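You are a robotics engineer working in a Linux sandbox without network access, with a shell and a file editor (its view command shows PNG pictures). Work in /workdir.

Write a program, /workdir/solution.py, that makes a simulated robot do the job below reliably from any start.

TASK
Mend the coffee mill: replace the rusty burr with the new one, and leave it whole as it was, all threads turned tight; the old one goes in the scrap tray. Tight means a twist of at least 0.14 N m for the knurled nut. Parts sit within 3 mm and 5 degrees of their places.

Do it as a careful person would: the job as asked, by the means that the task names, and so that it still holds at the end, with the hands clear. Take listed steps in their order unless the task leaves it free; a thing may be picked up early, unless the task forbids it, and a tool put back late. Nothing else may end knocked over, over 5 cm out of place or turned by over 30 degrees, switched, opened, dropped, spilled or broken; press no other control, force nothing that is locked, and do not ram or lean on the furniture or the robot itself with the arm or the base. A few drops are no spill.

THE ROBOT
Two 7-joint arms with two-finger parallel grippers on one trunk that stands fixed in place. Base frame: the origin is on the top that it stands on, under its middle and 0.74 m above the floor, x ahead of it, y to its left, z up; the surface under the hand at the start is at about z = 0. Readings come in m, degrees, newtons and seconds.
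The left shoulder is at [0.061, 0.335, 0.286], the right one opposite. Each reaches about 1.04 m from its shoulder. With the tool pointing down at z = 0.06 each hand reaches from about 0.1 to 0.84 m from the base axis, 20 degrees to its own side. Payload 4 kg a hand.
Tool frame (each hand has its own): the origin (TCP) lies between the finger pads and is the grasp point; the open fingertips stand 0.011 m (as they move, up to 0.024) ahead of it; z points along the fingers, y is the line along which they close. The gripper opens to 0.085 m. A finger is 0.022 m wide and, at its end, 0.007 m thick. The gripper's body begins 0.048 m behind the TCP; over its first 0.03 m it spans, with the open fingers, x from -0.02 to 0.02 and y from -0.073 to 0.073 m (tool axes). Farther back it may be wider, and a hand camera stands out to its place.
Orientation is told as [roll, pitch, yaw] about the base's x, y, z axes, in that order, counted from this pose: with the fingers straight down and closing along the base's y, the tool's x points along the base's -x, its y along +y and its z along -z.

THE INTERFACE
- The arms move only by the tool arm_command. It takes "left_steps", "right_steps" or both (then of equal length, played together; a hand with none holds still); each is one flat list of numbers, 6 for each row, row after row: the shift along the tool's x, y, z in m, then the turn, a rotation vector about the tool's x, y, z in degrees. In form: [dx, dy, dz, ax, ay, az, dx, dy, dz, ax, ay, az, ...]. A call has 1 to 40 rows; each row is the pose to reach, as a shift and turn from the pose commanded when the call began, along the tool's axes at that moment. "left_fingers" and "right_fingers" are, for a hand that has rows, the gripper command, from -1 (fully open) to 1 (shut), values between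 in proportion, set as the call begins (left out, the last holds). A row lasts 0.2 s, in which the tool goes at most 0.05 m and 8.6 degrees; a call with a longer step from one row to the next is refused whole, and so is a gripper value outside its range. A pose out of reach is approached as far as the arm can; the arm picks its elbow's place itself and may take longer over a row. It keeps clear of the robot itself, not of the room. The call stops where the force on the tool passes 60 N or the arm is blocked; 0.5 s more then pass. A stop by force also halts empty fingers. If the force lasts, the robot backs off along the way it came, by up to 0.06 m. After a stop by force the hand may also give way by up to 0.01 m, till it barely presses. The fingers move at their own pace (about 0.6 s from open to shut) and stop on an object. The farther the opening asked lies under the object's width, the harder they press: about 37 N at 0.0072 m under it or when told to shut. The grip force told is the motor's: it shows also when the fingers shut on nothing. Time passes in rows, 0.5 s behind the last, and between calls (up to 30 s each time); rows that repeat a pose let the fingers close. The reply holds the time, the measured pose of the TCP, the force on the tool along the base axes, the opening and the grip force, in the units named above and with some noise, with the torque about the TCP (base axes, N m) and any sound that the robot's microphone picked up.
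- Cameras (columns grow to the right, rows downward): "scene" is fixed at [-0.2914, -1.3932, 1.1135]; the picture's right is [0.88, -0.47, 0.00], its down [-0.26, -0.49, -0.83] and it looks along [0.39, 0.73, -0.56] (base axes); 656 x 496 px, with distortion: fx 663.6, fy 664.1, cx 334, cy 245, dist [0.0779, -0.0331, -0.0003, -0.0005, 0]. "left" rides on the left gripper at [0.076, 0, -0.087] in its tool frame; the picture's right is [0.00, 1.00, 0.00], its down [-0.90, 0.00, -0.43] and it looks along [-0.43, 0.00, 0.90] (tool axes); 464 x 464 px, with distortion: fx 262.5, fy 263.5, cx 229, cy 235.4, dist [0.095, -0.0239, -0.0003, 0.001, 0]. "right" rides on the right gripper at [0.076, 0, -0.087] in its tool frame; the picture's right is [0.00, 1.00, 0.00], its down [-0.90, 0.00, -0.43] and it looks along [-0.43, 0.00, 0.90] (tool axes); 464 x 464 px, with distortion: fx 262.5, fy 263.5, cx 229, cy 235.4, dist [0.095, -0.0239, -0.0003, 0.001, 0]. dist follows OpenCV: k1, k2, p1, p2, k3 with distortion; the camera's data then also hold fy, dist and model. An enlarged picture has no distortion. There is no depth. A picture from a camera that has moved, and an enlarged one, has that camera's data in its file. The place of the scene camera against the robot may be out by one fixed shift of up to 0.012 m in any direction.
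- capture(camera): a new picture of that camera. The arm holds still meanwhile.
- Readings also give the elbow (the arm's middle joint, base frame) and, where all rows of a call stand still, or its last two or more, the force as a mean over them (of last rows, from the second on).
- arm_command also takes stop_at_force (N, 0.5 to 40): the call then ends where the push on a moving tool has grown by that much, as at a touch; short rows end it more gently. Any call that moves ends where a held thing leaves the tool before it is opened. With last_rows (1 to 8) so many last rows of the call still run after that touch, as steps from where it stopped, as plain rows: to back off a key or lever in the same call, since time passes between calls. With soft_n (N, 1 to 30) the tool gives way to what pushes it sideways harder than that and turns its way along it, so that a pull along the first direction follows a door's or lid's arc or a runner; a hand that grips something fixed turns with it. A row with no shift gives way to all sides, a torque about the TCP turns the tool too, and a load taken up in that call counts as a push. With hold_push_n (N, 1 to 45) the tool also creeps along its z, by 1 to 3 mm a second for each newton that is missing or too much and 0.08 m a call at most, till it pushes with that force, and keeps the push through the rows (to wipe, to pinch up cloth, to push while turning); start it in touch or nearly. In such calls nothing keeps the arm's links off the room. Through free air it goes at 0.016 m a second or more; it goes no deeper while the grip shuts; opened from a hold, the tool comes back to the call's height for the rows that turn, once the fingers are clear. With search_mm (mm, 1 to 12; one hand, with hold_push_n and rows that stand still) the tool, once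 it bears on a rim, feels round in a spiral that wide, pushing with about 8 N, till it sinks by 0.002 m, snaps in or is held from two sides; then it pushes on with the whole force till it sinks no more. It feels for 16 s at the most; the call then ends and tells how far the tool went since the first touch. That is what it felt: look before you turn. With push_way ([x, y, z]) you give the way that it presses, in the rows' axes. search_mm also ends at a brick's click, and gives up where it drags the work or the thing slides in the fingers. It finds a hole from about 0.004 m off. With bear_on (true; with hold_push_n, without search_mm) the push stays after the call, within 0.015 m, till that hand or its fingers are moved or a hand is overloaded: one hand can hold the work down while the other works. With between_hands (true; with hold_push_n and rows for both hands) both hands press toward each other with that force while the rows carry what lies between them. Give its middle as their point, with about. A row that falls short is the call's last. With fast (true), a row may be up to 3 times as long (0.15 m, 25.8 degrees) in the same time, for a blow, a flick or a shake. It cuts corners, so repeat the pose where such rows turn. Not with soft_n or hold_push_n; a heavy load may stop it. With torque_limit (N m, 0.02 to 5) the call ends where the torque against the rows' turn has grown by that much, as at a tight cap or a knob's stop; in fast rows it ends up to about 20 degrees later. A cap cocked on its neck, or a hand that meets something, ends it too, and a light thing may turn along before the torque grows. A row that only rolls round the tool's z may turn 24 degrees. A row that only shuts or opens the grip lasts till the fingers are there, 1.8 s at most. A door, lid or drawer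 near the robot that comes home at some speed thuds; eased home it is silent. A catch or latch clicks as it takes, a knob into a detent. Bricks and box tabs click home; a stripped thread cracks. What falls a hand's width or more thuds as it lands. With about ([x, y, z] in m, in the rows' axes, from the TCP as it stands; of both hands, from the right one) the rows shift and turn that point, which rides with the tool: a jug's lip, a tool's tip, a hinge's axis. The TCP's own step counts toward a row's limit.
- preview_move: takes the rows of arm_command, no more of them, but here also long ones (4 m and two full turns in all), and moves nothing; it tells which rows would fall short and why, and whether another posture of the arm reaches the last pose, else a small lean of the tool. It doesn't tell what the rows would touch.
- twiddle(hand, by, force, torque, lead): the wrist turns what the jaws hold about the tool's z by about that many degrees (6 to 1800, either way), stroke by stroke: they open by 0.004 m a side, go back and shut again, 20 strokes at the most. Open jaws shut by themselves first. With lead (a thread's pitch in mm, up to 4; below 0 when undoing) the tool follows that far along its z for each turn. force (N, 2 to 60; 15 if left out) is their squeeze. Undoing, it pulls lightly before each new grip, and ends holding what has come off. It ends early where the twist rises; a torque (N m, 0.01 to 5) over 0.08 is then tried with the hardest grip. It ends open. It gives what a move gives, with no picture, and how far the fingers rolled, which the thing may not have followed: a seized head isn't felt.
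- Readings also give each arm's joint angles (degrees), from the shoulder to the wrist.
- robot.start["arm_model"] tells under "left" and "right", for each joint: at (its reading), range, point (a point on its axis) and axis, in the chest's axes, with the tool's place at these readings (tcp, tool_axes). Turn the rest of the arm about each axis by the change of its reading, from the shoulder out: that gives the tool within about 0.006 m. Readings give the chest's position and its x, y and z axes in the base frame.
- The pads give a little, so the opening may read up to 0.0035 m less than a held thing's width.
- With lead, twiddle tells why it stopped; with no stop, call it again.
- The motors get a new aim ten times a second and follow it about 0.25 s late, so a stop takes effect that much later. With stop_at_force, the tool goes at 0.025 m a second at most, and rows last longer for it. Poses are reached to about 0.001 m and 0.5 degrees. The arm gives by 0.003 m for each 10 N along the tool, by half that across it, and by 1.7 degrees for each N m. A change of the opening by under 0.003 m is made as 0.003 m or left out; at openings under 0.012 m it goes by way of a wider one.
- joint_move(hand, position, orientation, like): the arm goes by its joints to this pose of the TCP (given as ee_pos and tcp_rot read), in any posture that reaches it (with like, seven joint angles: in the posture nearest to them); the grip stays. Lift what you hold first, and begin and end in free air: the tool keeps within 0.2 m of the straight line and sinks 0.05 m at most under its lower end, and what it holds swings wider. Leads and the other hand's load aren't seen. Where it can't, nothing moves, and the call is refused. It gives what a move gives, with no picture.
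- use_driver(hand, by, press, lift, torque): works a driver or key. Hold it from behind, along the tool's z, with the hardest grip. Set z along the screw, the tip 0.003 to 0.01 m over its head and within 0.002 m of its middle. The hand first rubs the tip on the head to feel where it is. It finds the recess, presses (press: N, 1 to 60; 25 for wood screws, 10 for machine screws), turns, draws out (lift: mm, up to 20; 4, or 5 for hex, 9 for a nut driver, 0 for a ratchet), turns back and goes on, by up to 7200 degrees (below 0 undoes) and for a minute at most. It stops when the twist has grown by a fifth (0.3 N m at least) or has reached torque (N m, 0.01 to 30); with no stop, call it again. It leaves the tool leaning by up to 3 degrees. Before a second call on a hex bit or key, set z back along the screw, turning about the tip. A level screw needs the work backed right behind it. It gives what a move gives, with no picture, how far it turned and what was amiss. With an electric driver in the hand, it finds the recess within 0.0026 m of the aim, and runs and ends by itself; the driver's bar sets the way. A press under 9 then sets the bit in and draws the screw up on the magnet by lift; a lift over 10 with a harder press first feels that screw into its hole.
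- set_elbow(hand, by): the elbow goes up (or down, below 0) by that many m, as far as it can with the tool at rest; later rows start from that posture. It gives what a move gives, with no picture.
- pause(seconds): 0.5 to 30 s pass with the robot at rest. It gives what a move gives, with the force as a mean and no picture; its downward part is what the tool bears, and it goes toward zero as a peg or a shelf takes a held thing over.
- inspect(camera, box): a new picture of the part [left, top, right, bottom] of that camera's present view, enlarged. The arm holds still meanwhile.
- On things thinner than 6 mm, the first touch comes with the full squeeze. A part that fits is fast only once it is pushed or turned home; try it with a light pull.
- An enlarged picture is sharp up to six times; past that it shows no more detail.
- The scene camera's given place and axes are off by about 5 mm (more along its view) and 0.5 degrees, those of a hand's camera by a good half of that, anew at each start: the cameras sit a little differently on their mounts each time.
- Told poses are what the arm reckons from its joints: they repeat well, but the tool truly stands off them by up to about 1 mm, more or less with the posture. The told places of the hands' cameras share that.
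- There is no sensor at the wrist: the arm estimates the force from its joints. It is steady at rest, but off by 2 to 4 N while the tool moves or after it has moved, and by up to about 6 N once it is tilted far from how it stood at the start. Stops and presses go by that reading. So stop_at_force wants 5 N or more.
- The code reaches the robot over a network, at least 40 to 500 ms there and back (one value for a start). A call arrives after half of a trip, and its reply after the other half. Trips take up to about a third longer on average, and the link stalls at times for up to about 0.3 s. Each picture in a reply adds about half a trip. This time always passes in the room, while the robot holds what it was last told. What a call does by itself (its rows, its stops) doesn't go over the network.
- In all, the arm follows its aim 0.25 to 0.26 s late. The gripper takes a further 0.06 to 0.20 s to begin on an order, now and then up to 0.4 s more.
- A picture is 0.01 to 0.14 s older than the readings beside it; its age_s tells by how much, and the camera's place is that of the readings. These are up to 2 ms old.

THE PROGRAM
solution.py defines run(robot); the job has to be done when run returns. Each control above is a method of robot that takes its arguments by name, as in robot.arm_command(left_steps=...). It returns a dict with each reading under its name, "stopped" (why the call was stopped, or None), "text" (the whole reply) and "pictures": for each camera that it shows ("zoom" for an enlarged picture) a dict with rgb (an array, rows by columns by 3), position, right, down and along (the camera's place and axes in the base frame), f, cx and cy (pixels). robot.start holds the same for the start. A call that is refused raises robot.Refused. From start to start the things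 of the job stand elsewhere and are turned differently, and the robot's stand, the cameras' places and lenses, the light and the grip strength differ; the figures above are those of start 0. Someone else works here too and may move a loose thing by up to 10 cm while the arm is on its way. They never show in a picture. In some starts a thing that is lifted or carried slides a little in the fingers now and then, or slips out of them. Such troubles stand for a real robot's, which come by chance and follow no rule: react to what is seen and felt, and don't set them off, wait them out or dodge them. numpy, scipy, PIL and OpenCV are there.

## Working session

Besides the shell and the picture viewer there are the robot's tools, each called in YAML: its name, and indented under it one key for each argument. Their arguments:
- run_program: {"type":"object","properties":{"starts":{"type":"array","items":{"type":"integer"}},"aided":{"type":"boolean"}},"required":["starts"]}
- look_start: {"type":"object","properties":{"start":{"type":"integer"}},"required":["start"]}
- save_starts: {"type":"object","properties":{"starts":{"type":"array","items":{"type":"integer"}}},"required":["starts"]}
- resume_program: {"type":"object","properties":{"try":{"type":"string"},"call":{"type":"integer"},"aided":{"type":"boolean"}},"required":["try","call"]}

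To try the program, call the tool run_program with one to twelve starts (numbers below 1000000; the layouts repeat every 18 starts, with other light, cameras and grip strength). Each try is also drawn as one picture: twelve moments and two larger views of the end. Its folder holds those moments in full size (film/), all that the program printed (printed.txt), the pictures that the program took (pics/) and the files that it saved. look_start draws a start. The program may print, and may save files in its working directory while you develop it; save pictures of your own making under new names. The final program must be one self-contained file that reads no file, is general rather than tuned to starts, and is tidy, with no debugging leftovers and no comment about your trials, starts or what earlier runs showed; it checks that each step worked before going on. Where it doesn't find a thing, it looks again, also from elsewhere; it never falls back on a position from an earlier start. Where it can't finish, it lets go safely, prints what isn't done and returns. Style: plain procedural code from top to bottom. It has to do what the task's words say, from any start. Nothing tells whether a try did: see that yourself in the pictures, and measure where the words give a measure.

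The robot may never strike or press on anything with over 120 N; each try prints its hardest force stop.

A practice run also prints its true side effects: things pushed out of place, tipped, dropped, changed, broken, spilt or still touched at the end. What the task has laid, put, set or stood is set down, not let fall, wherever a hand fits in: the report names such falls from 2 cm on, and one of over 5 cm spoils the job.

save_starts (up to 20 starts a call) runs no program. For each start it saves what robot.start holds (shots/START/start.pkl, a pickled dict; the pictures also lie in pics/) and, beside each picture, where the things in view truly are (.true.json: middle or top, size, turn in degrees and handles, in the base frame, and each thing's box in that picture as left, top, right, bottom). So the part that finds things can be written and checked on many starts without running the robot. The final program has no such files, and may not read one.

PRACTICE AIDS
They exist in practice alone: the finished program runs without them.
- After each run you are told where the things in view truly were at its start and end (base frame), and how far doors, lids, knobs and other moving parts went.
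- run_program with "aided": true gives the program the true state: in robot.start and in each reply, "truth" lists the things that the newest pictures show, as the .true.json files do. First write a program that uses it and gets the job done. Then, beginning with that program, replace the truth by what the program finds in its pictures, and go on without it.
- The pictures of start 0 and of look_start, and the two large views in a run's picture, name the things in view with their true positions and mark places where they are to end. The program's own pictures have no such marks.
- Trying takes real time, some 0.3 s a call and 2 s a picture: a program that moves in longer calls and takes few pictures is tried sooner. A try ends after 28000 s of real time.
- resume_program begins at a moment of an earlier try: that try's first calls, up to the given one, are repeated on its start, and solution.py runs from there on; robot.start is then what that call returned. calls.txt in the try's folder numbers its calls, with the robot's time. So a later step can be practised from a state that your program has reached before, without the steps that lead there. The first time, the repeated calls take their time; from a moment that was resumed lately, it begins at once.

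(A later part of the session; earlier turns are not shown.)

```bash
cd /workdir && cat src/d_things.py src/e_room.py
```

```text
# ---------------------------------------------------------------- the things
# A thing's frame stands in the middle of its foot. It is found by its edges and looks the same after a turn by
# symmetry (0: round). Its columns (x, y, radius, top) enclose it; from above it covers a radius around x = middle.
# Of a part, seat and entry are the heights of its foot on the mill when home and where it begins to go on;
# grips are the tool's possible poses in its frame, and width is what the fingers then read.

def grips_at(point, depth, leans, spins):
    """Tool poses with a point so far ahead of the TCP, at all these leans and turns about the part's z."""
    return stacked([joined(upright(ORIGIN, spin), backed((np.array(point), tool_axes(0, lean)), depth))
                    for lean in leans for spin in spins])


def body(profile, x=0.0):
    """Rings round a turned body whose profile is told as radius and height."""
    return np.vstack([ring(radius, z, 12, ALWAYS, x) for radius, z in profile])


ALL_ROUND = range(0, 360, 10)
SPINDLE_TOP, PLATE, TRAY_FLOOR, HOPPER_THROAT = 0.206, 0.113, 0.004, 0.027
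THREAD_PITCH, THREAD_TURNS, NUT_CORNERS, TIGHT = 0.001, 6.2, 12, 0.14
SPINDLE = np.vstack([ring(0.002, SPINDLE_TOP, 24), ring(0.003, SPINDLE_TOP - 0.001, 24, FAR_SIDE)])
SCREWS = np.vstack([ring(0.0029, 0.1157, 8, ALWAYS, x, y) for x in (-0.0496, 0.0496) for y in (-0.0496, 0.0496)])
BURR_PROFILE = [(0.022, 0.0), (0.022, 0.002), (0.0116, 0.0235), (0.0095, 0.0245), (0.0095, 0.0677), (0.0068, 0.0803)]
NUT_PROFILE = [(0.0141, 0.0), (0.0141, 0.0115), (0.0119, 0.012), (0.0085, 0.015), (0.0045, 0.017), (0.0005, 0.0175)]
HOPPER_PROFILE = [(0.0272, 0.0), (0.0272, 0.018), (0.04, 0.036), (0.047, 0.048), (0.051, 0.062)]
KNOB_PROFILE = [(0.0066, 0.005), (0.0058, 0.013), (0.0122, 0.0245), (0.0122, 0.034), (0.009, 0.038)]
KNOB_X = 0.087

MILL = SimpleNamespace(
    edges=np.vstack([oblong(0.0631, 0.0631, 0.112, 14), SCREWS]), symmetry=90, radius=0.097,
    columns=[(0, 0, 0.075, PLATE), (0, 0, 0.015, SPINDLE_TOP)]
    + [(x, y, 0.032, PLATE) for x in (-0.046, 0.046) for y in (-0.046, 0.046)])
TRAY = SimpleNamespace(
    edges=oblong(0.0617, 0.0541, 0.028, 14), symmetry=180, radius=0.08,
    columns=[(0, 0, 0.056, TRAY_FLOOR)] + [(x, y, 0.004, z) for x, y, z in oblong(0.06, 0.052, 0.028, 5)[:, :3]])
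NUT = SimpleNamespace(
    edges=np.vstack([ring(0.0116, 0.012, 24), ring(0.0138, 0.011, 40, FAR_SIDE), ring(0.0138, 0.0, 40, NEAR_SIDE)]),
    symmetry=0, hull=body(NUT_PROFILE), columns=[(0, 0, 0.014, 0.018)], middle=0.0, radius=0.014,
    seat=0.196, entry=SPINDLE_TOP, grips=grips_at((0, 0, 0.002), FINGERTIP, [ORIGIN], ALL_ROUND), width=0.0278)
CRANK = SimpleNamespace(
    edges=np.vstack([oblong(0.0118, 0.0118, 0.0118, 8), oblong(0.0063, 0.0063, 0.0118, 6),
                     oblong(0.0118, 0.0118, 0.0, 6, NEAR_SIDE)]
                    + [line((0.014, y, 0.0045), (0.07, y, 0.0045), 16) for y in (-0.0087, 0.0087)]),
    hull=np.vstack([oblong(0.012, 0.012, z, 4) for z in (0, 0.012)]
                   + [line((0.01, 0, 0), (0.08, 0, 0), 5), body([(0.009, 0)] + KNOB_PROFILE, KNOB_X)]),
    columns=[(0, 0, 0.017, 0.012), (0.03, 0, 0.015, 0.005), (0.06, 0, 0.015, 0.005), (KNOB_X, 0, 0.012, 0.038)],
    symmetry=360, middle=0.043, radius=0.056, seat=0.183, entry=0.1935,
    grips=grips_at((0, 0, 0.002), FINGERTIP, [ORIGIN], (0, 180)), width=0.024)
HOPPER = SimpleNamespace(
    edges=np.vstack([ring(0.0509, 0.061, 56), ring(0.0488, 0.0625, 24), ring(0.0237, 0.0275, 28),
                     ring(0.0152, 0.0275, 20)]),
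    symmetry=0, hull=body(HOPPER_PROFILE), columns=[(0, 0, 0.052, 0.063)], middle=0.0, radius=0.052,
    seat=PLATE, entry=0.122, grips=grips_at((0, -0.0507, 0.0725), 0, [(11.5, 0, 0)], ALL_ROUND), width=0.005)
BURR = SimpleNamespace(
    edges=np.vstack([ring(0.0035, 0.0803, 24), oblong(0.0059, 0.0059, 0.0803, 8), ring(0.0095, 0.0677, 20),
                     ring(0.0116, 0.0235, 20, NEAR_SIDE), ring(0.022, 0.0006, 40)]),
    symmetry=90, hull=body(BURR_PROFILE), columns=[(0, 0, 0.022, 0.024), (0, 0, 0.01, 0.082)], middle=0.0, radius=0.022,
    seat=PLATE, entry=SPINDLE_TOP,
    grips=grips_at((0, 0, 0.065), 0, [(0, pitch, 0) for pitch in range(-24, 33, 4)], ALL_ROUND), width=0.0188)
THREAD_TOP, NUT_GRIP = NUT.seat + THREAD_PITCH * THREAD_TURNS, 0.002 + FINGERTIP
KINDS = {"mill": MILL, "tray": TRAY, "nut": NUT, "crank": CRANK, "hopper": HOPPER, "rusty burr": BURR, "new burr": BURR}


# ---------------------------------------------------------------- how a part that has fallen may lie
# Each such rest counts as a kind of thing with a level frame of its own. righted is the pose in which it is let go
# when it is turned over; from there it settles the right way up, or into the next rest on the way to that.

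def thinned(hull):
    """Some points of a hull, spread evenly over it."""
    return hull[np.unique(np.round(hull[:, :3] / 0.02), True, axis=0)[1], :3]


def tipped(hull, rotvec):
    """The pose in which a hull, turned by a rotation vector, touches the table with its middle above the origin."""
    points = hull[:, :3] @ turned(rotvec).T
    return -at((points.min(0) + points.max(0)) / 2, points[:, 2].min()), turned(rotvec)


def flanks(profile, side, x=0.0):
    """The two outlines of a turned body that lie toward a side and away from it."""
    corners = [np.array([(x, 0, z) + sign * radius * np.array(side) for radius, z in profile]) for sign in (-1, 1)]
    return np.vstack([line(one, other, int(length(other - one) / 0.0018))
                      for row in corners for one, other in zip(row, row[1:])])


def fingertips_low(tool, gap):
    """The height of the fingertips' lowest corner."""
    return tool[0][2] + FINGERTIP * tool[1][2, 2] - np.abs(tool[1][2, :2]) @ (0.011, gap / 2 + 0.007)


def grips_off_the_table(holds, width):
    """Tool poses from pairs of a point between the fingertips and the tool's axes, raised clear of the table."""
    grips = [backed(hold, FINGERTIP - 0.012) for hold in holds]
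    return stacked([raised(grip, max(0.002 - fingertips_low(grip, width + 0.012), 0)) for grip in grips])


def rest_of(part, tipping, edges, holds, width, righting, leans=range(-56, 57, 8), yaw=0, symmetry=360):
    """A part tipped by a rotation vector. Its edges and the points to hold are told in its own frame; the tool,
    at a yaw, may lean about the line along which it closes."""
    frame = tipped(part.hull, tipping)
    hull, edges = placed(part.hull, frame), placed(np.vstack(edges), frame)
    edges = edges[(edges[:, 6] == ALWAYS) | (edges[:, 6] * np.cross(edges[:, 3:6], frame[1][:, 2])[:, 2] > 0.3)]
    edges[:, 6] = ALWAYS
    axes = [tool_axes(yaw + half, lean * heading(yaw + 90)) @ turned((side, 0, 0))
            for half in (0, 180) for lean in leans for side in (0, -16, 16)]
    return SimpleNamespace(
        edges=edges, symmetry=symmetry, hull=hull, columns=[(x, y, 0.004, z) for x, y, z in thinned(hull)],
        middle=0.0, radius=length(hull[:, :2]).max(), width=width, righted=tipped(hull, righting),
        grips=grips_off_the_table([(frame[0] + frame[1] @ hold, tool) for hold in holds for tool in axes], width))


def cornered(part, *holds):
    """An upright part with steeply leaning grips, at points and yaws, that serve to get it out of a tight corner."""
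    holds = [(np.array(point), tool_axes(yaw) @ turned((0, pitch, 0)))
             for point, yaws in holds for yaw in yaws for pitch in range(-48, 49, 12)]
    return SimpleNamespace(**{**vars(part), "grips": grips_off_the_table(holds, part.width)})


def crank_on_its_side(side):
    corners = [(x, side * 0.0118, z) for x, z in ((-0.0118, 0), (0.0118, 0), (0.0118, 0.0118), (-0.0118, 0.0118))]
    edges = [line(corners[index - 1], corners[index], 6) for index in range(4)]
    edges += [flanks(KNOB_PROFILE, (1, 0, 0), KNOB_X)]
    edges += [line((0.013, side * 0.0087, z), (0.08, side * 0.0087, z), 14) for z in (0, 0.0045)]
    return rest_of(CRANK, (side * 82, 1.4, -side * 1.6), edges, [(KNOB_X, 0, 0.029)], 0.024, (-side * 64, 0, 0), yaw=90)


LYING_BURR = rest_of(
    BURR, (0, 100.4, 0),
    [flanks(BURR_PROFILE[:5], (0, 1, 0)), line((-0.006, -0.006, 0.082), (-0.006, 0.006, 0.082), 5),
     ring(0.022, 0, 40, NEAR_SIDE), ring(0.011, 0.024, 20, NEAR_SIDE), ring(0.0095, 0.0695, 20, NEAR_SIDE)],
    [(0, 0, z) for z in (0.052, 0.038, 0.064)], BURR.width, (0, -88, 0))
RESTS = {
    "nut": [
        rest_of(NUT, (0, 90, 0),
                [flanks(NUT_PROFILE, (0, 1, 0))] + [ring(0.0141, z, 32, NEAR_SIDE) for z in (0, 0.0115)],
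                [(0, 0, 0.008)], NUT.width, (0, -66, 0)),
        rest_of(NUT, (0, 180, 0), [ring(0.0141, 0, 32), ring(0.0032, 0, 32)],
                [(0, 0, 0.006)], NUT.width, (0, -90, 0), symmetry=0)],
    "crank": [
        crank_on_its_side(1), crank_on_its_side(-1),
        rest_of(CRANK, (0, -163.5, 0), [oblong(0.0118, 0.0118, 0, 6), oblong(0.0075, 0.0075, 0, 3)]
                + [line((0.014, y, 0), (0.085, y, 0), 16) for y in (-0.0087, 0.0087)]
                + [arc[arc[:, 0] > KNOB_X]
                   for arc in (ring(0.0087, 0, 20, x=0.0891), ring(0.0121, 0.028, 32, x=KNOB_X))],
                [(x, 0, 0.002) for x in (0.05, 0.065)], 0.0174, (56, 0, 0))],
    "hopper": [
        rest_of(HOPPER, (0, 65.5, 0),
                [flanks(HOPPER_PROFILE[:2], (0, 1, 0)), ring(0.0505, 0.06, 56), ring(0.0272, 0, 48, NEAR_SIDE)],
                [(0, 0, 0.011)], 0.056, (0, -48, 0), (-12, -6, 0)),
        rest_of(HOPPER, (0, 180, 0), [ring(0.0509, 0.06, 48), ring(0.0272, 0, 32), ring(0.015, 0, 24)],
                [(0, 0, 0.012)], 0.056, (0, -108, 0), (40, 48, 56), symmetry=0)],
    "rusty burr": [LYING_BURR],
    "new burr": [LYING_BURR],
}
CORNERED = {
    "nut": cornered(NUT, ((0, 0, 0.006), ALL_ROUND)),
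    "crank": cornered(CRANK, ((0, 0, 0.006), (0, 180)), ((KNOB_X, 0, 0.029), ALL_ROUND)),
    **dict.fromkeys(("rusty burr", "new burr"), cornered(BURR, ((0, 0, 0.06), ALL_ROUND))),
}
LOST = SimpleNamespace(columns=[(0, 0, 0.08, 0.0)])


def shape_of(job, name):
    """A thing's edges; those of the mill and its burr depend on what else is on it."""
    if name == "new burr" and {name, "hopper"} <= job.mounted:
        return BURR.edges[BURR.edges[:, 2] > 0.06]
    if name != "mill":
        return job.kinds[name].edges
    if "nut" not in job.mounted:
        return np.vstack([MILL.edges, SPINDLE])
    return np.vstack([MILL.edges] + [placed(part.edges, upright(part.seat * UP, 0)) for part in (HOPPER, NUT)])


def is_upright(job, name):
    return job.kinds[name] is KINDS[name]


def seat_of(job, name):
    """The pose that a part has on the whole mill."""
    return joined(job.things["mill"], upright(KINDS[name].seat * UP, job.crank_turn))


def turned_least(job, name, kind, thing):
    """Of the level poses that look the same as this one, that nearest to how the thing was turned before."""
    former = yaw_of(job.things[name])
    return upright(thing[0], former + (wrapped(yaw_of(thing) - former, kind.symmetry) if kind.symmetry else 0))


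def note_loss(job, name, place):
    """Keep that a part is somewhere about a place."""
    job.kinds[name], job.things[name] = LOST, upright(at(place, 0), yaw_of(job.things[name]))
    job.mounted.discard(name)
    job.done.discard(name)


def note_pose(job, name, thing):
    """Keep a thing's new pose; what is on the mill goes along with it."""
    if name == "mill":
        change = joined(thing, inverse(job.things["mill"]))
        job.things.update({part: joined(change, job.things[part]) for part in job.mounted & set(job.things)})
    job.things[name] = thing

# ---------------------------------------------------------------- the room on the table

CHART_MIDDLE, CHART_REACH, CHART_CELL = np.array([0.35, 0.0, 0.0]), 0.8, 0.01
CHART = level_grid(CHART_MIDDLE, CHART_REACH, CHART_CELL, 0)
CHART_LEVELS = np.arange(0, 0.33, 0.02)
TRUNK = [(-0.02, 0, 0.045, 0.8), (0.015, 0, 0.05, 0.15)]        # x, y, radius and top
HAND_BALLS = np.array(                                           # x, y, z and radius, in the tool's frame
    [(0, side * y, z, radius) for y, z, radius in ((0.024, 0.012, 0.012), (0.03, -0.016, 0.018), (0.045, -0.055, 0.027))
     for side in (-1, 1)]
    + [(0.068, y, -0.1, 0.032) for y in (-0.025, 0.025)]
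    + [(0, 0, z, 0.048) for z in (-0.1, -0.15, -0.2, -0.25)] + [(0, 0, -WRIST_TO_TCP, 0.065)])
FINGER_BALLS = 4


def past_the_fingers(view):
    """Mask of the part of a plain picture that the open fingers leave free."""
    mask = np.zeros(view.rgb.shape[:2], np.float32)
    mask[3:275, 3:-3] = mask[275:430, 150:310] = 1
    return mask


def chart_room(job):
    """Chart where the table is bare, and how far each cell above it is from clutter. A cell counts as free air
    if the table shows through it or, allowing for things that lean, through those below it.
    The job's own things are left out."""
    masks = [bare_table(view) * past_the_fingers(view) for view in job.overviews]
    free = np.stack([np.max([sampled(mask, pixels(view, CHART + z * UP))
                             for view, mask in zip(job.overviews, masks)], 0) for z in CHART_LEVELS], -1) > 0.5
    for name, thing in job.things.items():
        free[apart(CHART, thing[0]) < KINDS[name].radius + 0.015] = True
    job.bare = free[..., 0].copy()
    for level in range(1, len(CHART_LEVELS)):
        free[..., level] |= ndimage.minimum_filter(free[..., level - 1], 3 if level % 4 == 2 else 1)
    free = np.pad(free, ((0, 0), (0, 0), (0, 8)), constant_values=True)
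    job.gaps = ndimage.distance_transform_edt(free, sampling=(CHART_CELL, CHART_CELL, CHART_LEVELS[1])) - CHART_CELL / 2


def charted(chart, points):
    """What a flat or a solid chart holds at these points."""
    index = (points - CHART[0, 0]) / (CHART_CELL, CHART_CELL, CHART_LEVELS[1])
    return ndimage.map_coordinates(chart, np.moveaxis(index, -1, 0)[:chart.ndim], order=1, mode="nearest")


def columns(job, ignored):
    """The job's things as upright cylinders: x, y, radius and top."""
    return [(*(thing[0] + thing[1] @ (x, y, 0))[:2], radius, thing[0][2] + top)
            for name, thing in job.things.items() if name not in ignored
            for x, y, radius, top in job.kinds[name].columns]


def table_room(job, ignored):
    """Chart of how far each cell of the table is from anything that stands on it, and from its edge."""
    room = (ndimage.distance_transform_edt(job.bare) - ndimage.distance_transform_edt(~job.bare)) * CHART_CELL
    for x, y, radius, _ in columns(job, ignored):
        room = np.minimum(room, apart(CHART, np.array([x, y, 0])) - radius)
    return room


def loose_parts(job, name):
    """The other parts that are known to be somewhere on the table."""
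    return [other for other in RESTS if other in job.things and other not in {name, job.held} | job.mounted
            and job.kinds[other] is not LOST]


def is_vacant(job, name, place):
    """Whether a thing can be at a place: not amid the clutter, and not where the mill or another part is,
    though the tray may be under a part and the crank may lie across one."""
    others = [] if name in ("tray", "crank") else loose_parts(job, name)
    return (all(length(job.things[other][0] - place) > 0.02 for other in others)
            and (name == "mill" or length(job.things["mill"][0] - place) > 0.065)
            and (job.gaps is None or charted(table_room(job, job.things), place[None])[0] > -0.02))


def brink(job):
    """Chart of how close each cell is to the table's edge: 1 at the edge, falling to 0 within."""
    top = ndimage.binary_opening(job.bare, iterations=3).astype(np.uint8)
    cv2.fillConvexPoly(top, cv2.convexHull(cv2.findNonZero(top)), 1)
    return np.exp(-ndimage.distance_transform_edt(top, sampling=CHART_CELL) / 0.1)


def clearance(job, hand, tool, ignored, load=()):
    """The least gap between the hand or arm and anything around; load adds the balls of a held part."""
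    elbow, wrist = arm_points(hand, *tool)
    balls = [(tool[0] + tool[1] @ ball[:3], ball[3]) for ball in [*HAND_BALLS, *load]]
    balls += [(middle, 0.05) for middle in np.linspace(wrist, elbow, 5)[1:]]
    balls += [(elbow + share * (SHOULDER[hand] - elbow), 0.05) for share in (0.2, 0.4, 0.6)]
    middles, radii = np.stack([middle for middle, _ in balls], -2), np.array([radius for _, radius in balls])
    gaps = np.full(middles.shape[:-1], np.inf) if job.gaps is None else charted(job.gaps, middles)
    gaps[..., :FINGER_BALLS] += 0.015       # the chart errs on the safe side by about so much
    body = slice(FINGER_BALLS, len(HAND_BALLS))
    gaps[..., body] = np.minimum(gaps[..., body], middles[..., body, 2])
    robot = TRUNK + [(*SHOULDER[arm][:2], 0.06, 0.35 if arm == hand else 0.8) for arm in HANDS]
    for x, y, radius, top in robot + columns(job, ignored):
        beside = np.hypot(middles[..., 0] - x, middles[..., 1] - y) - radius
        gaps = np.minimum(gaps, np.hypot(np.maximum(beside, 0), np.maximum(middles[..., 2] - top, 0)))
    return (gaps - radii).min(-1)


def ease(job, hand, tool, lift=0.0, ignored=()):
    """Rates a pose, and the way up from it, by the margin (m) that it leaves; EASY at best, below 0 it won't do."""
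    twist = np.abs(wrist_turn(hand, *tool) - 180)
    margin = np.min([-overreach(hand, *tool), -overreach(hand, *raised(tool, lift)), 0.001 * (145 - twist),
                     clearance(job, hand, tool, ignored)], 0)
    return np.minimum(margin, EASY) - 2e-5 * twist


# ---------------------------------------------------------------- choosing hands, grips, places and ways

SPINS = np.arange(0, 360, 10)
CARRY_HEIGHT, WAY_CELL = 0.04, 0.025


def clear_height(place):
    """How far a part has to rise from a place to be in free air."""
    return max(SPINDLE_TOP + 0.025 - place[2], 0.0) if place[2] > 0.1 else CARRY_HEIGHT


def ease_with(job, hand, name, thing, grip):
    """Rates holding a part at poses that are either all on the spindle or all elsewhere."""
    place = thing[0].reshape(-1, 3)[0]
    on_spindle = apart(place, job.things["mill"][0]) < 0.006
    ignored = {name, "mill"} | job.mounted if on_spindle else {name}
    return ease(job, hand, joined(thing, grip), clear_height(place), ignored)


def awkwardness(tool, former):
    """A little for a tool that leans, and for one that has to turn far from a former pose."""
    return 4e-6 * tilt_of(tool) ** 2 + 4e-5 * angle_between(tool, former)


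def best_grip(job, name, targets=None):
    """The margin, the hand and its pose in the part's frame that best suit both where the part is
    and one of the poses to which it may go. Grips like those that have failed are shunned."""
    grips, options = job.kinds[name].grips, []
    tools = joined(job.things[name], grips)
    shunned = sum(0.015 * (angle_between(tools, tool) < 25) * (length(tools[0] - tool[0]) < 0.02)
                  for tool in job.failed_grips)
    for hand in HANDS:
        here = ease_with(job, hand, name, job.things[name], grips)
        there, awkward = np.full((1, len(here)), EASY), awkwardness(tools, tools)
        if targets:
            ends = targets[0][..., None, :], targets[1][:, None]
            there = ease_with(job, hand, name, ends, grips)
            awkward = awkward + awkwardness(joined(ends, grips), tools)
        margin = np.minimum(here, there)
        rating = margin + 0.1 * np.maximum(here, there) - awkward - shunned - 0.012 * (hand != job.hand)
        end, index = np.unravel_index(rating.argmax(), rating.shape)
        options.append((rating[end, index], margin[end, index], hand, (grips[0][index], grips[1][index])))
    return max(options, key=lambda option: option[0])[1:]


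def turns_of(thing, symmetry):
    """A pose at all its turns by multiples of symmetry."""
    return stacked([spun(thing, spin) for spin in SPINS[SPINS % max(symmetry, 1) == 0]])


def best_of(job, targets, cost=0.0):
    """The margin and the pose, of several, that is easiest to reach with the held part."""
    margin = ease_with(job, job.hand, job.held, targets, job.grip)
    cost = cost + awkwardness(joined(targets, job.grip), pose(job, job.hand))
    index = np.argmax(margin - cost - 0.5 * (margin < 0))
    return margin[index], (targets[0][index], targets[1][index])


def parking_places(job, name, near, every=1):
    """Poses for a part on the bare table, away from all else and close to a place, with what each costs;
    every thins them out."""
    kind = job.kinds[name]
    spare = (table_room(job, {name}) - kind.radius)[::2, ::2].ravel()
    spots = CHART[::2, ::2].reshape(-1, 3)
    reach = apart(spots, SHOULDER[job.hand])
    seen = ndimage.distance_transform_edt(sampled(bare_table(job.glance), pixels(job.glance, CHART)) > 0.5, CHART_CELL)
    risk = 0.1 * brink(job) + 0.04 * (seen < kind.radius + 0.01)
    cost = (0.2 * apart(spots, near) - np.minimum(spare, 0.06) + risk[::2, ::2].ravel()) / 3
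    chosen = [index for index in np.argsort(cost) if spare[index] > 0.015 and 0.27 < reach[index] < 0.7][:150]
    if not chosen:
        raise Unfinished(f"there is no free place for the {name}")
    index, spin = (grid.ravel()[::every] for grid in np.meshgrid(chosen, SPINS[::2]))
    return upright(spots[index] - kind.middle * heading(spin), spin), cost[index]


def low_way(job, goal):
    """Poses that take the held part to a tool pose: low, over the bare table, and clear of everything.
    None if there is no such way."""
    hand, start = job.hand, pose(job, job.hand)
    outline = placed(job.kinds[job.held].hull, inverse(job.grip))[:, :3]
    hang = max(-(outline @ start[1][2]).min(), -(outline @ goal[1][2]).min())
    low, high = np.minimum(start[0], goal[0]) - 0.3, np.maximum(start[0], goal[0]) + 0.3
    low[2], high[2] = CARRY_HEIGHT + hang, 0.36 + hang
    grid = np.meshgrid(*[np.arange(*limits, WAY_CELL) for limits in zip(low, high)])
    places = np.vstack([start[0], goal[0], np.stack(grid, -1).reshape(-1, 3)])
    share = length(places - start[0]) / (length(places - start[0]) + length(places - goal[0]) + 1e-9)
    first, last = coordinates(hand, start), coordinates(hand, goal)
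    rows = np.c_[places, first[3:] + np.outer(share, (last - first)[3:])]
    tools = tool_at(rows)
    load = [np.r_[point, 0.003] for point in thinned(outline)]
    margin = np.minimum(clearance(job, hand, tools, {job.held}, load), EASY - 2 * overreach(hand, *tools))
    exposure = charted(1 + 3 * np.exp(-np.maximum(table_room(job, {job.held}), 0) / 0.05) + 30 * brink(job), places)
    cost = 0.05 + np.abs(places[:, 2] - hang) * exposure + 0.1 * (np.maximum(EASY - margin, 0) / 0.01) ** 3
    one, other = spatial.cKDTree(places).query_pairs(1.8 * WAY_CELL, output_type="ndarray").T
    links = (length(places[one] - places[other]) + 1e-6) * (cost[one] + cost[other])
    graph = sparse.csr_matrix((links, (one, other)), shape=(len(places),) * 2)
    way, following = [0], dijkstra(graph, directed=False, indices=1, return_predecessors=True)[1]
    while way[-1] > 1 or len(way) == 1:
        way.append(following[way[-1]])
    if way[-1] != 1 or margin[way].min() < min(0.01, *margin[:2]) - 0.004:
        return None
    smooth = ndimage.gaussian_filter1d(rows[way], 0.7, axis=0, mode="nearest")
    stations = [start] + [tool_at(row) for row in smooth[1:-1]] + [goal]
    return [tool for pair in zip(stations, stations[1:]) for tool in path_between(hand, *pair)]


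def viewpoints(job, hand, place):
    """Poses from which the hand's camera looks down on a place from different sides, the best first."""
    tools = []
    for turn in (180, 90, 270):
        yaw = azimuth(hand, place) + turn
        spot = at(place, LOOK_Z) + 0.045 * heading(yaw)
        spot -= max(apart(spot, SHOULDER[hand]) - 0.85, 0) * heading(azimuth(hand, spot))
        spot += max(0.15 - apart(spot, ORIGIN), 0) * at(spot, 0) / apart(spot, ORIGIN)
        tools.append((spot, eased(hand, spot, tool_axes(yaw))))
    return [tool for tool in tools if ease(job, hand, tool) > -0.01]
```

```bash
cd /workdir && cat src/f_look.py src/h_fallen.py
```

```text
# ---------------------------------------------------------------- looking

SURVEY = ((30, 0.33, 0.50, 10), (18, 0.60, 0.48, 35), (-25, 0.55, 0.48, 30), (-75, 0.42, 0.48, 20))
ON_THE_LEVEL = (0.02, 0.02, 1e-4, 0.02, 0.02, 10)
FOUND, SURE, PLAIN = 0.42, 0.5, 0.62        # shares of a shape's edges that show in a picture
DOUBT_PER_METRE = 1.0


def survey_pose(hand, bearing, reach, z, lean):
    """The bearing is told for the right arm, from its shoulder; the left arm mirrors it."""
    bearing *= 1 if hand == "right" else -1
    return at(SHOULDER[hand] + reach * heading(bearing), z), tool_axes(bearing + 180, lean * heading(bearing - 90))


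def snapshot(job, hand):
    view = view_of(job.robot.capture(camera=hand)["pictures"][hand], job.eyes[hand].mount)
    view.hand, view.tool = hand, pose(job, hand)
    return view


def close_up(job, hand, shape, thing, margin):
    """An enlarged picture of a shape at a pose and of a margin (m) around it, brightened if it is dark."""
    eye, tool = job.eyes[hand], pose(job, hand)
    points = placed(shape, joined(inverse(tool), thing))[:, :3]
    spots, size = pixels(eye, points), len(eye.rgb) - 1
    low, high = np.clip(spots.min(0), 0, size), np.clip(spots.max(0), 0, size)
    half = (high - low).max() / 2 + margin * eye.focal[0] / np.linalg.norm(points.mean(0) - eye.position)
    half = int(np.clip(half, size / 11, size / 2))
    x, y = (int(value) for value in np.clip((low + high) / 2, half, size - half))
    reply = job.robot.inspect(camera=hand, box=[x - half, y - half, x + half, y + half])
    view = view_of(reply["pictures"]["zoom"], eye.mount)
    view.rgb = view.rgb * np.clip(100 / (float(np.percentile(view.rgb, 70)) + 1), 1, 2.5).astype(np.float32)
    return view


def in_sight(job, hand, shape, thing):
    """Those edges of a shape at a pose that neither the fingers nor the held part hide from the hand's camera."""
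    eye, half = job.eyes[hand], job.reply[hand + "_opening"] / 2
    finger = np.array([(x, y, z) for x in (-0.012, 0.012) for y, z in
                       ((half, FINGERTIP), (half + 0.009, FINGERTIP), (half, -0.05), (half + 0.05, -0.05))])
    blocks = [finger, finger * (1, -1, 1)]
    if job.held:
        blocks.append(placed(job.kinds[job.held].hull, inverse(job.grip))[:, :3])
    spots = pixels(eye, placed(shape, joined(inverse(pose(job, hand)), thing))[:, :3])
    return shape[np.all([spatial.Delaunay(pixels(eye, block)).find_simplex(spots) < 0 for block in blocks], 0)]


def shows_red(view, tray):
    """Whether the floor of a tray at this pose shows red."""
    floor = placed(oblong(0.035, 0.03, 0.015, 3), tray)[None, :, :3]
    return np.percentile(sampled(tints(view)[1], pixels(view, floor)), 70) > 0.3


def closer_look(job, hand, name, guess):
    """The pose of a thing that stands within a centimetre of a guess, and the share of its edges that show."""
    shape, kind = shape_of(job, name), job.kinds[name]
    view, fits = close_up(job, hand, shape, guess, 0.012), [(guess, 0.0)]
    others = matches(view, shape, kind.symmetry, guess[0], 0.01, 0.0008, 2) if is_upright(job, name) else []
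    for start in [guess] + others:
        edges = in_sight(job, hand, shape, start)
        if len(edges) > len(shape) / 4 and (name != "tray" or shows_red(view, start)):
            fits.append(fitted([view], edges, start, ON_THE_LEVEL, (0.002, 0.001)))
    thing, share = max(fits, key=lambda fit: fit[1])
    return turned_least(job, name, kind, (at(thing[0], guess[0][2]), thing[1])), share


def sight(job, hand, name, enough=FOUND):
    """Look for a thing from where the hand is: first at its last known place, then all around that.
    The farther off a match lies, the better it has to be."""
    last = job.things[name]
    thing, share = closer_look(job, hand, name, last)
    if share < PLAIN and name not in job.mounted and is_upright(job, name):
        for guess in matches(snapshot(job, hand), shape_of(job, name), KINDS[name].symmetry, last[0], 0.14, 0.002, 4):
            if share < PLAIN and is_vacant(job, name, guess[0]):
                other, its_share = closer_look(job, hand, name, guess)
                its_share -= DOUBT_PER_METRE * apart(other[0], last[0])
                thing, share = max((thing, share), (other, its_share), key=lambda fit: fit[1])
    if share > enough:
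        note_pose(job, name, thing)
    return share > enough


def find(job, name):
    """See a thing with the hand at work, from other sides if need be. Returns whether it stood as was thought."""
    hand, before = job.hand, job.things[name]
    steady = name not in job.mounted or find(job, "mill")
    if not sight(job, hand, name):
        steady = False
        for tool in viewpoints(job, hand, job.things[name][0]):
            travel(job, hand, *tool, height=LOOK_Z)
            if sight(job, hand, name):
                break
        else:
            raise Lost(name)
    after = job.things[name]
    return steady and apart(before[0], after[0]) < 0.012 and abs(wrapped(yaw_of(after) - yaw_of(before))) < 12


def height_of(job, name, guess):
    """The height of the foot of a thing that stands on the mill's axis."""
    shape = KINDS[name].edges
    view = close_up(job, job.hand, shape, guess, 0.012)
    fits = [fitted([view], shape, raised(guess, shift), (5e-5, 5e-5, 0.02, 0.02, 0.02, 1), (0.002, 0.001))
            for shift in (-0.008, -0.004, 0, 0.004, 0.008)]
    return max(fits, key=lambda fit: fit[1])[0][0][2]


def calibrate(job, hand):
    """Fit the mill's pose together with the camera's mount to views from several sides. Returns whether that worked."""
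    shape, views = shape_of(job, "mill"), []
    tools = viewpoints(job, hand, job.things["mill"][0])
    for tool in tools:
        travel(job, hand, *tool, height=LOOK_Z if views else TRAVEL_Z)
        views.append(snapshot(job, hand))
        job.overviews.append(views[-1])
        if len(views) == 1:
            mill = matches(views[0], shape, 90, job.things["mill"][0], 0.14, 0.003, 1)[0]
        views.append(close_up(job, hand, shape, mill, 0.008))
    if not views:
        return False
    mill, share = fitted(views, shape, mill, ON_THE_LEVEL, (0.008, 0.004, 0.002, 0.001), [0.003] * 3 + [0.4] * 3)
    if share > FOUND:
        note_pose(job, "mill", turned_least(job, "mill", MILL, (at(mill[0], 0), mill[1])))
    if share > SURE:
        job.eyes[hand].mount = views[0].mount
        job.calibrated.add(hand)
    return share > SURE


def stand_back(job):
    travel(job, job.hand, *survey_pose(job.hand, *SURVEY[-1]))


def take_turn(job, hand):
    """Make this the hand at work: the other one goes aside, and this one's camera gets calibrated."""
    if job.hand not in (None, hand):
        stand_back(job)
    job.hand = hand
    for _ in range(2):
        if hand not in job.calibrated:
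            calibrate(job, hand)


def best_hand(job, places):
    """The hand that has these places most at arm's length; the one at work is preferred."""
    return min(HANDS, key=lambda hand: max(abs(apart(place, SHOULDER[hand]) - 0.48) for place in places)
               - 0.2 * (hand == job.hand))


def likely_places(views, name):
    """Where the mill (brass amid copper), the tray (red) or the new burr (thin, standing alone) may be, best first."""
    cell, scores = 0.005, []
    cells = level_grid(CHART_MIDDLE, CHART_REACH, cell, 0)
    distance = np.hypot(*np.mgrid[-23:24, -23:24]) * cell

    def seen(view, mask, z, shift=0.0):
        return sampled(mask * past_the_fingers(view), pixels(view, cells + z * UP + shift))

    def spread(chart, inner, outer):
        band = ((distance >= inner) & (distance <= outer)).astype(np.float32)
        return cv2.filter2D(chart, -1, band / band.sum())

    for view in views:
        bare, (greenness, redness) = bare_table(view), tints(view)
        red = np.clip(4 * redness - 1, 0, 1)
        if name == "mill":
            brass = np.clip((2 * greenness + redness - 0.35) / 0.3, 0, 1) * ((redness > -0.05) & (redness < 0.42))
            scores.append(spread(seen(view, red, 0.172), 0.02, 0.046) * spread(seen(view, brass, 0.207), 0, 0.012))
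        elif name == "tray":
            scores.append(spread(seen(view, red, 0.028), 0, 0.05) * spread(seen(view, bare, 0.02), 0.085, 0.11))
        else:
            away = cells - at(view.position, 0)
            away /= np.linalg.norm(away, axis=-1, keepdims=True) + 1e-9
            around = [(z, sign * gap * np.cross(away, UP)) for z, gap in ((0, 0.04), (0.04, 0.036), (0.08, 0.028))
                      for sign in (-1, 1)] + [(0.085, 0.026 * away), (0, -0.04 * away)]
            scores.append(np.mean([seen(view, 1 - bare, z) for z in (0.01, 0.03, 0.05, 0.07)], 0)
                          * np.mean([seen(view, bare, z, shift) for z, shift in around], 0) ** 2)
    score = blurred(np.sort(scores, 0)[-3:].mean(0), 1.0)
    peaks = (score == ndimage.maximum_filter(score, 15)) & (score > 0.005)
    places = cells[peaks][np.argsort(-score[peaks])]
    return [place for place in places if min(apart(place, SHOULDER[hand]) for hand in HANDS) < 0.92]


def survey(job, sway):
    """Pictures of the whole table from both hands, which end aside."""
    views = [snapshot(job, hand) for hand in HANDS]
    for bearing, reach, z, lean in SURVEY:
        for hand in HANDS:
            travel(job, hand, *survey_pose(hand, bearing + sway, reach, z, lean))
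            views.append(snapshot(job, hand))
    return views


def identify(job, name, place):
    """Go and see whether a thing is at a likely place."""
    job.things[name] = upright(place, 0)
    take_turn(job, best_hand(job, [place]))
    if name == "mill":
        seen = job.hand in job.calibrated
    else:
        tools = viewpoints(job, job.hand, place)
        if tools:
            travel(job, job.hand, *tools[0])
            job.overviews.append(snapshot(job, job.hand))
        seen = bool(tools) and sight(job, job.hand, name, SURE)
    if not seen:
        del job.things[name]
    return seen


def find_things(job):
    """Find the mill, the new burr and the tray, and chart what else stands on the table."""
    for sway in (0, -12):
        views = survey(job, sway)
        job.overviews += views
        guesses = {name: likely_places(views, name)[:count]
                   for name, count in (("mill", 3), ("new burr", 10), ("tray", 5))}
        job.hand = best_hand(job, [CHART_MIDDLE] + [places[0] for places in guesses.values() if places])
        for name, places in guesses.items():
            if name not in job.things and not any(identify(job, name, place) for place in places):
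                break
            if name == "mill":
                note_parts(job)
        else:
            return chart_room(job)
    raise Unfinished(f"the {name} was not found")


def note_parts(job):
    """See which way the crank points, and keep the poses of the parts on the mill."""
    mill, arm, view = job.things["mill"], CRANK.edges[-32:], snapshot(job, job.hand)
    crank = matches(view, arm, 360, at(mill[0], CRANK.seat), 0, 0.0015, 1)[0]
    crank = fitted([view], arm, crank, ON_THE_LEVEL, (0.002, 0.0015))[0]
    job.crank_turn = yaw_of(crank) - yaw_of(mill)
    job.things.update({name: seat_of(job, name) for name in job.mounted})


# ---------------------------------------------------------------- parts that have fallen

def newly_covered(job, name, before):
    """Take an earlier overview anew. Returns the places at which something unknown has since covered the table."""
    take_turn(job, before.hand)
    travel(job, job.hand, *before.tool)
    now, cells = snapshot(job, job.hand), level_grid(CHART_MIDDLE, CHART_REACH, 0.005, 0.005)
    shown = past_the_fingers(now)
    for other in loose_parts(job, name):
        spots = pixels(now, placed(job.kinds[other].hull, job.things[other])[:, :3])
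        cv2.fillConvexPoly(shown, cv2.convexHull(spots.astype(np.int32)), 0)
    shown = sampled(cv2.erode(shown, np.ones((7, 7))), pixels(now, cells)) > 0.5
    table = np.median(np.dstack(tints(before))[bare_table(before) > 0], 0)
    old, new = (sampled(np.dstack(tints(view)), pixels(view, cells)) for view in (before, now))
    covered = shown & (length(old - table) < 0.6 * length(table)) & (length(new - old) > 0.45 * length(table))
    patches, count = ndimage.label(ndimage.binary_opening(covered, np.ones((2, 2))))
    return [at(cells[patches == index + 1].mean(0), 0) for index in range(count) if np.sum(patches == index + 1) > 7]


def places_to_search(job, name):
    """One after another: where a part was lost; the tray, the mill's plate and the hopper's throat if they are near;
    and what has been newly covered on the table, going by the nearest overviews first."""
    near = job.things[name][0]
    ledges = [at(job.things["tray"][0], TRAY_FLOOR)]
    if "hopper" not in job.mounted:
        ledges.append(at(job.things["mill"][0], PLATE))
        if KINDS[name] is BURR:
            ledges.append(at(job.things["hopper"][0], HOPPER_THROAT))
    visited = [near] + [place for place in ledges if apart(place, near) < 0.2]
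    yield from visited
    for before in sorted(job.overviews, key=lambda view: apart(view.position + 0.4 * view.axes[:, 2], near)):
        if ease(job, before.hand, before.tool) > -0.01 and bare_table(before).any():
            for place in sorted(newly_covered(job, name, before), key=lambda place: apart(place, near)):
                if min(length(place - other) for other in visited) > 0.02:
                    visited.append(place)
                    yield place


def views_of(job, place, radius):
    """Plain and enlarged pictures of a place, from all the sides to which a hand can get."""
    preferred = best_hand(job, [place])
    take_turn(job, max(HANDS, key=lambda hand: min(len(viewpoints(job, hand, place)), 2) + 0.5 * (hand == preferred)))
    set_fingers(job, FULL_OPENING)
    plain, enlarged = [], []
    for tool in viewpoints(job, job.hand, place) or [pose(job, job.hand)]:
        travel(job, job.hand, *tool, height=LOOK_Z)
        plain.append(snapshot(job, job.hand))
        enlarged.append(close_up(job, job.hand, ring(radius, 0.01, 12), upright(place, 0), 0.0))
    return plain, enlarged


def shows_knob(view, crank):
    """Whether the pale knob of a crank at this pose shows above its dark arm."""
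    points = placed(np.vstack([ring(0.003, 0.036, 3, x=KNOB_X - 0.003), ring(0.004, 0.0045, 3, x=0.03)]), crank)[:, :3]
    knob, arm = np.median(sampled(view.rgb, pixels(view, points.reshape(2, 3, 3)))[..., 0], 1)
    return knob > 1.7 * arm


def best_rest(job, name, views, place):
    """The share of edges found, the kind and the pose of that rest of a part which best fits two views of a place."""
    rests = [(0.0, None, None)]
    for kind in [KINDS[name]] + RESTS[name]:
        starts = [matches(view, kind.edges, kind.symmetry, place, 0.04 + kind.middle, 0.0015, 2) for view in views]
        for start in sum(starts, []):
            fits = [fitted([view], kind.edges, start, ON_THE_LEVEL, (0.003, 0.0015, 0.001)) for view in views]
            fits.sort(key=lambda fit: -fit[1])
            thing = upright(at(fits[0][0][0], place[2]), yaw_of(fits[0][0]))
            if kind is CRANK and not any(shows_knob(view, thing) for view in views):
                continue
            if fits[0][1] > FOUND and is_vacant(job, name, thing[0]):
                rests.append((np.mean([share for _, share in fits[:2]]), kind, thing))
    return max(rests, key=lambda rest: rest[0])


def is_on_spindle(job, name):
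    """Look whether a lost part sits on the spindle, at whatever height, and keep its pose if so."""
    kind, fits = KINDS[name], []
    middle = at(job.things["mill"][0], kind.seat + kind.columns[0][3] / 2)
    plain, views = views_of(job, middle, kind.radius + kind.middle + 0.02)
    find(job, "mill")
    axis = job.things["mill"][0]
    for z in np.linspace(kind.seat, min(kind.entry, kind.seat + 0.012), 4):
        start = matches(views[0], kind.edges, kind.symmetry, at(axis, z), 0.002, 0.001, 1)[0]
        fits.append(fitted(views, kind.edges, start, (0.001, 0.001, 0.01, 0.02, 0.02, 10), (0.003, 0.0015, 0.001)))
    thing, share = max(fits, key=lambda fit: fit[1])
    if share > SURE:
        job.kinds[name], job.things[name], job.glance = kind, turned_least(job, name, kind, thing), plain[0]
        job.mounted.add(name)
    return share > SURE


def empty_hopper(job, name):
    """Tip the hopper low over the table, so that a part in its bowl rolls out, and stand it aside."""
    if "crank" in job.mounted:
        take_off(job, "crank")
    grasp(job, "hopper")
    lift(job)
    places, cost = parking_places(job, "hopper", job.things["mill"][0])
    tipping = ORIGIN, turned((105, 0, 0))
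    room = ease(job, job.hand, joined(joined(raised(places, 0.048), job.grip), tipping), 0, {"hopper"})
    carry_to_table(job, places, cost - 2 * room, 0.048)
    tool = pose(job, job.hand)
    move(job, job.hand, *joined(tool, tipping), rest=4)
    move(job, job.hand, *tool)
    job.tried.add("bowl")
    note_loss(job, name, tool[0])
    park(job)


def search(job, name):
    """Find a lost part and how it lies. Failing that, move a part on which it may lean, or tip it out of the hopper."""
    near, size = job.things[name][0], max(kind.radius for kind in RESTS[name])
    if apart(near, job.things["mill"][0]) < 0.2 and is_on_spindle(job, name):
        return
    fits, props = [], []
    for place in places_to_search(job, name):
        plain, enlarged = views_of(job, place, size + 0.045)
        fits.append((*best_rest(job, name, enlarged, place), plain[0]))
        if fits[-1][0] > SURE:
            break
        props += [other for other in loose_parts(job, name) if other not in job.done | job.tried
                  and is_upright(job, other) and apart(job.things[other][0], place) < KINDS[other].radius + 0.04]
    share, kind, thing, glance = max(fits, key=lambda fit: fit[0])
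    if share > FOUND:
        job.kinds[name], job.things[name], job.glance = kind, turned_least(job, name, kind, thing), glance
    elif props:
        job.tried.add(props[0])
        take_off(job, props[0])
    elif name in ("nut", "crank") and apart(near, job.things["hopper"][0]) < 0.25 and "bowl" not in job.tried:
        empty_hopper(job, name)
    elif not is_on_spindle(job, name):
        raise Unfinished(f"the {name} is nowhere to be seen")


def is_cramped(job, name, margin=0.0):
    return name not in job.mounted and job.kinds[name] is not LOST and best_grip(job, name)[0] < margin


def find_again(job, name):
    """Find a lost part, and stand aside those others that keep the hands from it;
    one on which it may be lying is moved only if nothing else helps."""
    search(job, name)
    if name in CORNERED and is_upright(job, name) and is_cramped(job, name):
        job.kinds[name] = CORNERED[name]
    for other in sorted(set(loose_parts(job, name)) - job.done):
        if is_upright(job, other) and is_cramped(job, name):
            hulls = [placed(job.kinds[part].hull, job.things[part])[:, :2] for part in (name, other)]
            gap = spatial.distance.cdist(*hulls).min()
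            if gap < 0.09 and is_cramped(job, name, 0.0 if gap > 0.01 else TIGHTEST):
                take_off(job, other)


def lay_handy(job, name):
    """Take a fallen part out of a tight corner, and lay it down as it lay where there is room to turn it over."""
    kind = job.kinds[name]
    grasp(job, name)
    lift(job)
    places, cost = parking_places(job, name, job.things[name][0], 7)
    room = np.min([ease_with(job, job.hand, name, (ends[0][:, None], ends[1][:, None]), kind.grips)
                   for ends in (places, joined(places, kind.righted))], 0).max(-1)
    lower(job, joined(carry_to_table(job, places, cost - 2 * room), job.grip))


def turn_over(job, name):
    """Take a fallen part, turn it toward the upright, and let it settle on a free place."""
    kind, found = job.kinds[name], job.things[name]
    if not kind.symmetry:
        job.things[name] = max((spun(found, spin) for spin in SPINS),
                               key=lambda thing: ease_with(job, job.hand, name, thing, kind.grips).max())
    places, cost = parking_places(job, name, found[0], 7)
    targets = joined(places, kind.righted)
    if best_grip(job, name, targets)[0] < 0:
        lay_handy(job, name)
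    else:
        grasp(job, name, targets)
        lift(job)
        tool = joined(carry_to_table(job, targets, cost), job.grip)
        lower(job, raised(tool, max(0.002 - fingertips_low(tool, kind.width + FINGER_PLAY), 0)))
    place, job.held = held_pose(job)[0], None
    if name == "hopper":        # its bowl overhangs the fingers, so they leave on the level
        set_fingers(job, FULL_OPENING)
        tool = pose(job, job.hand)
        move(job, job.hand, tool[0] - 0.08 * at(tool[1][:, 2], 0), step=0.02)
    draw_back(job, kind.width)
    note_loss(job, name, place)
```

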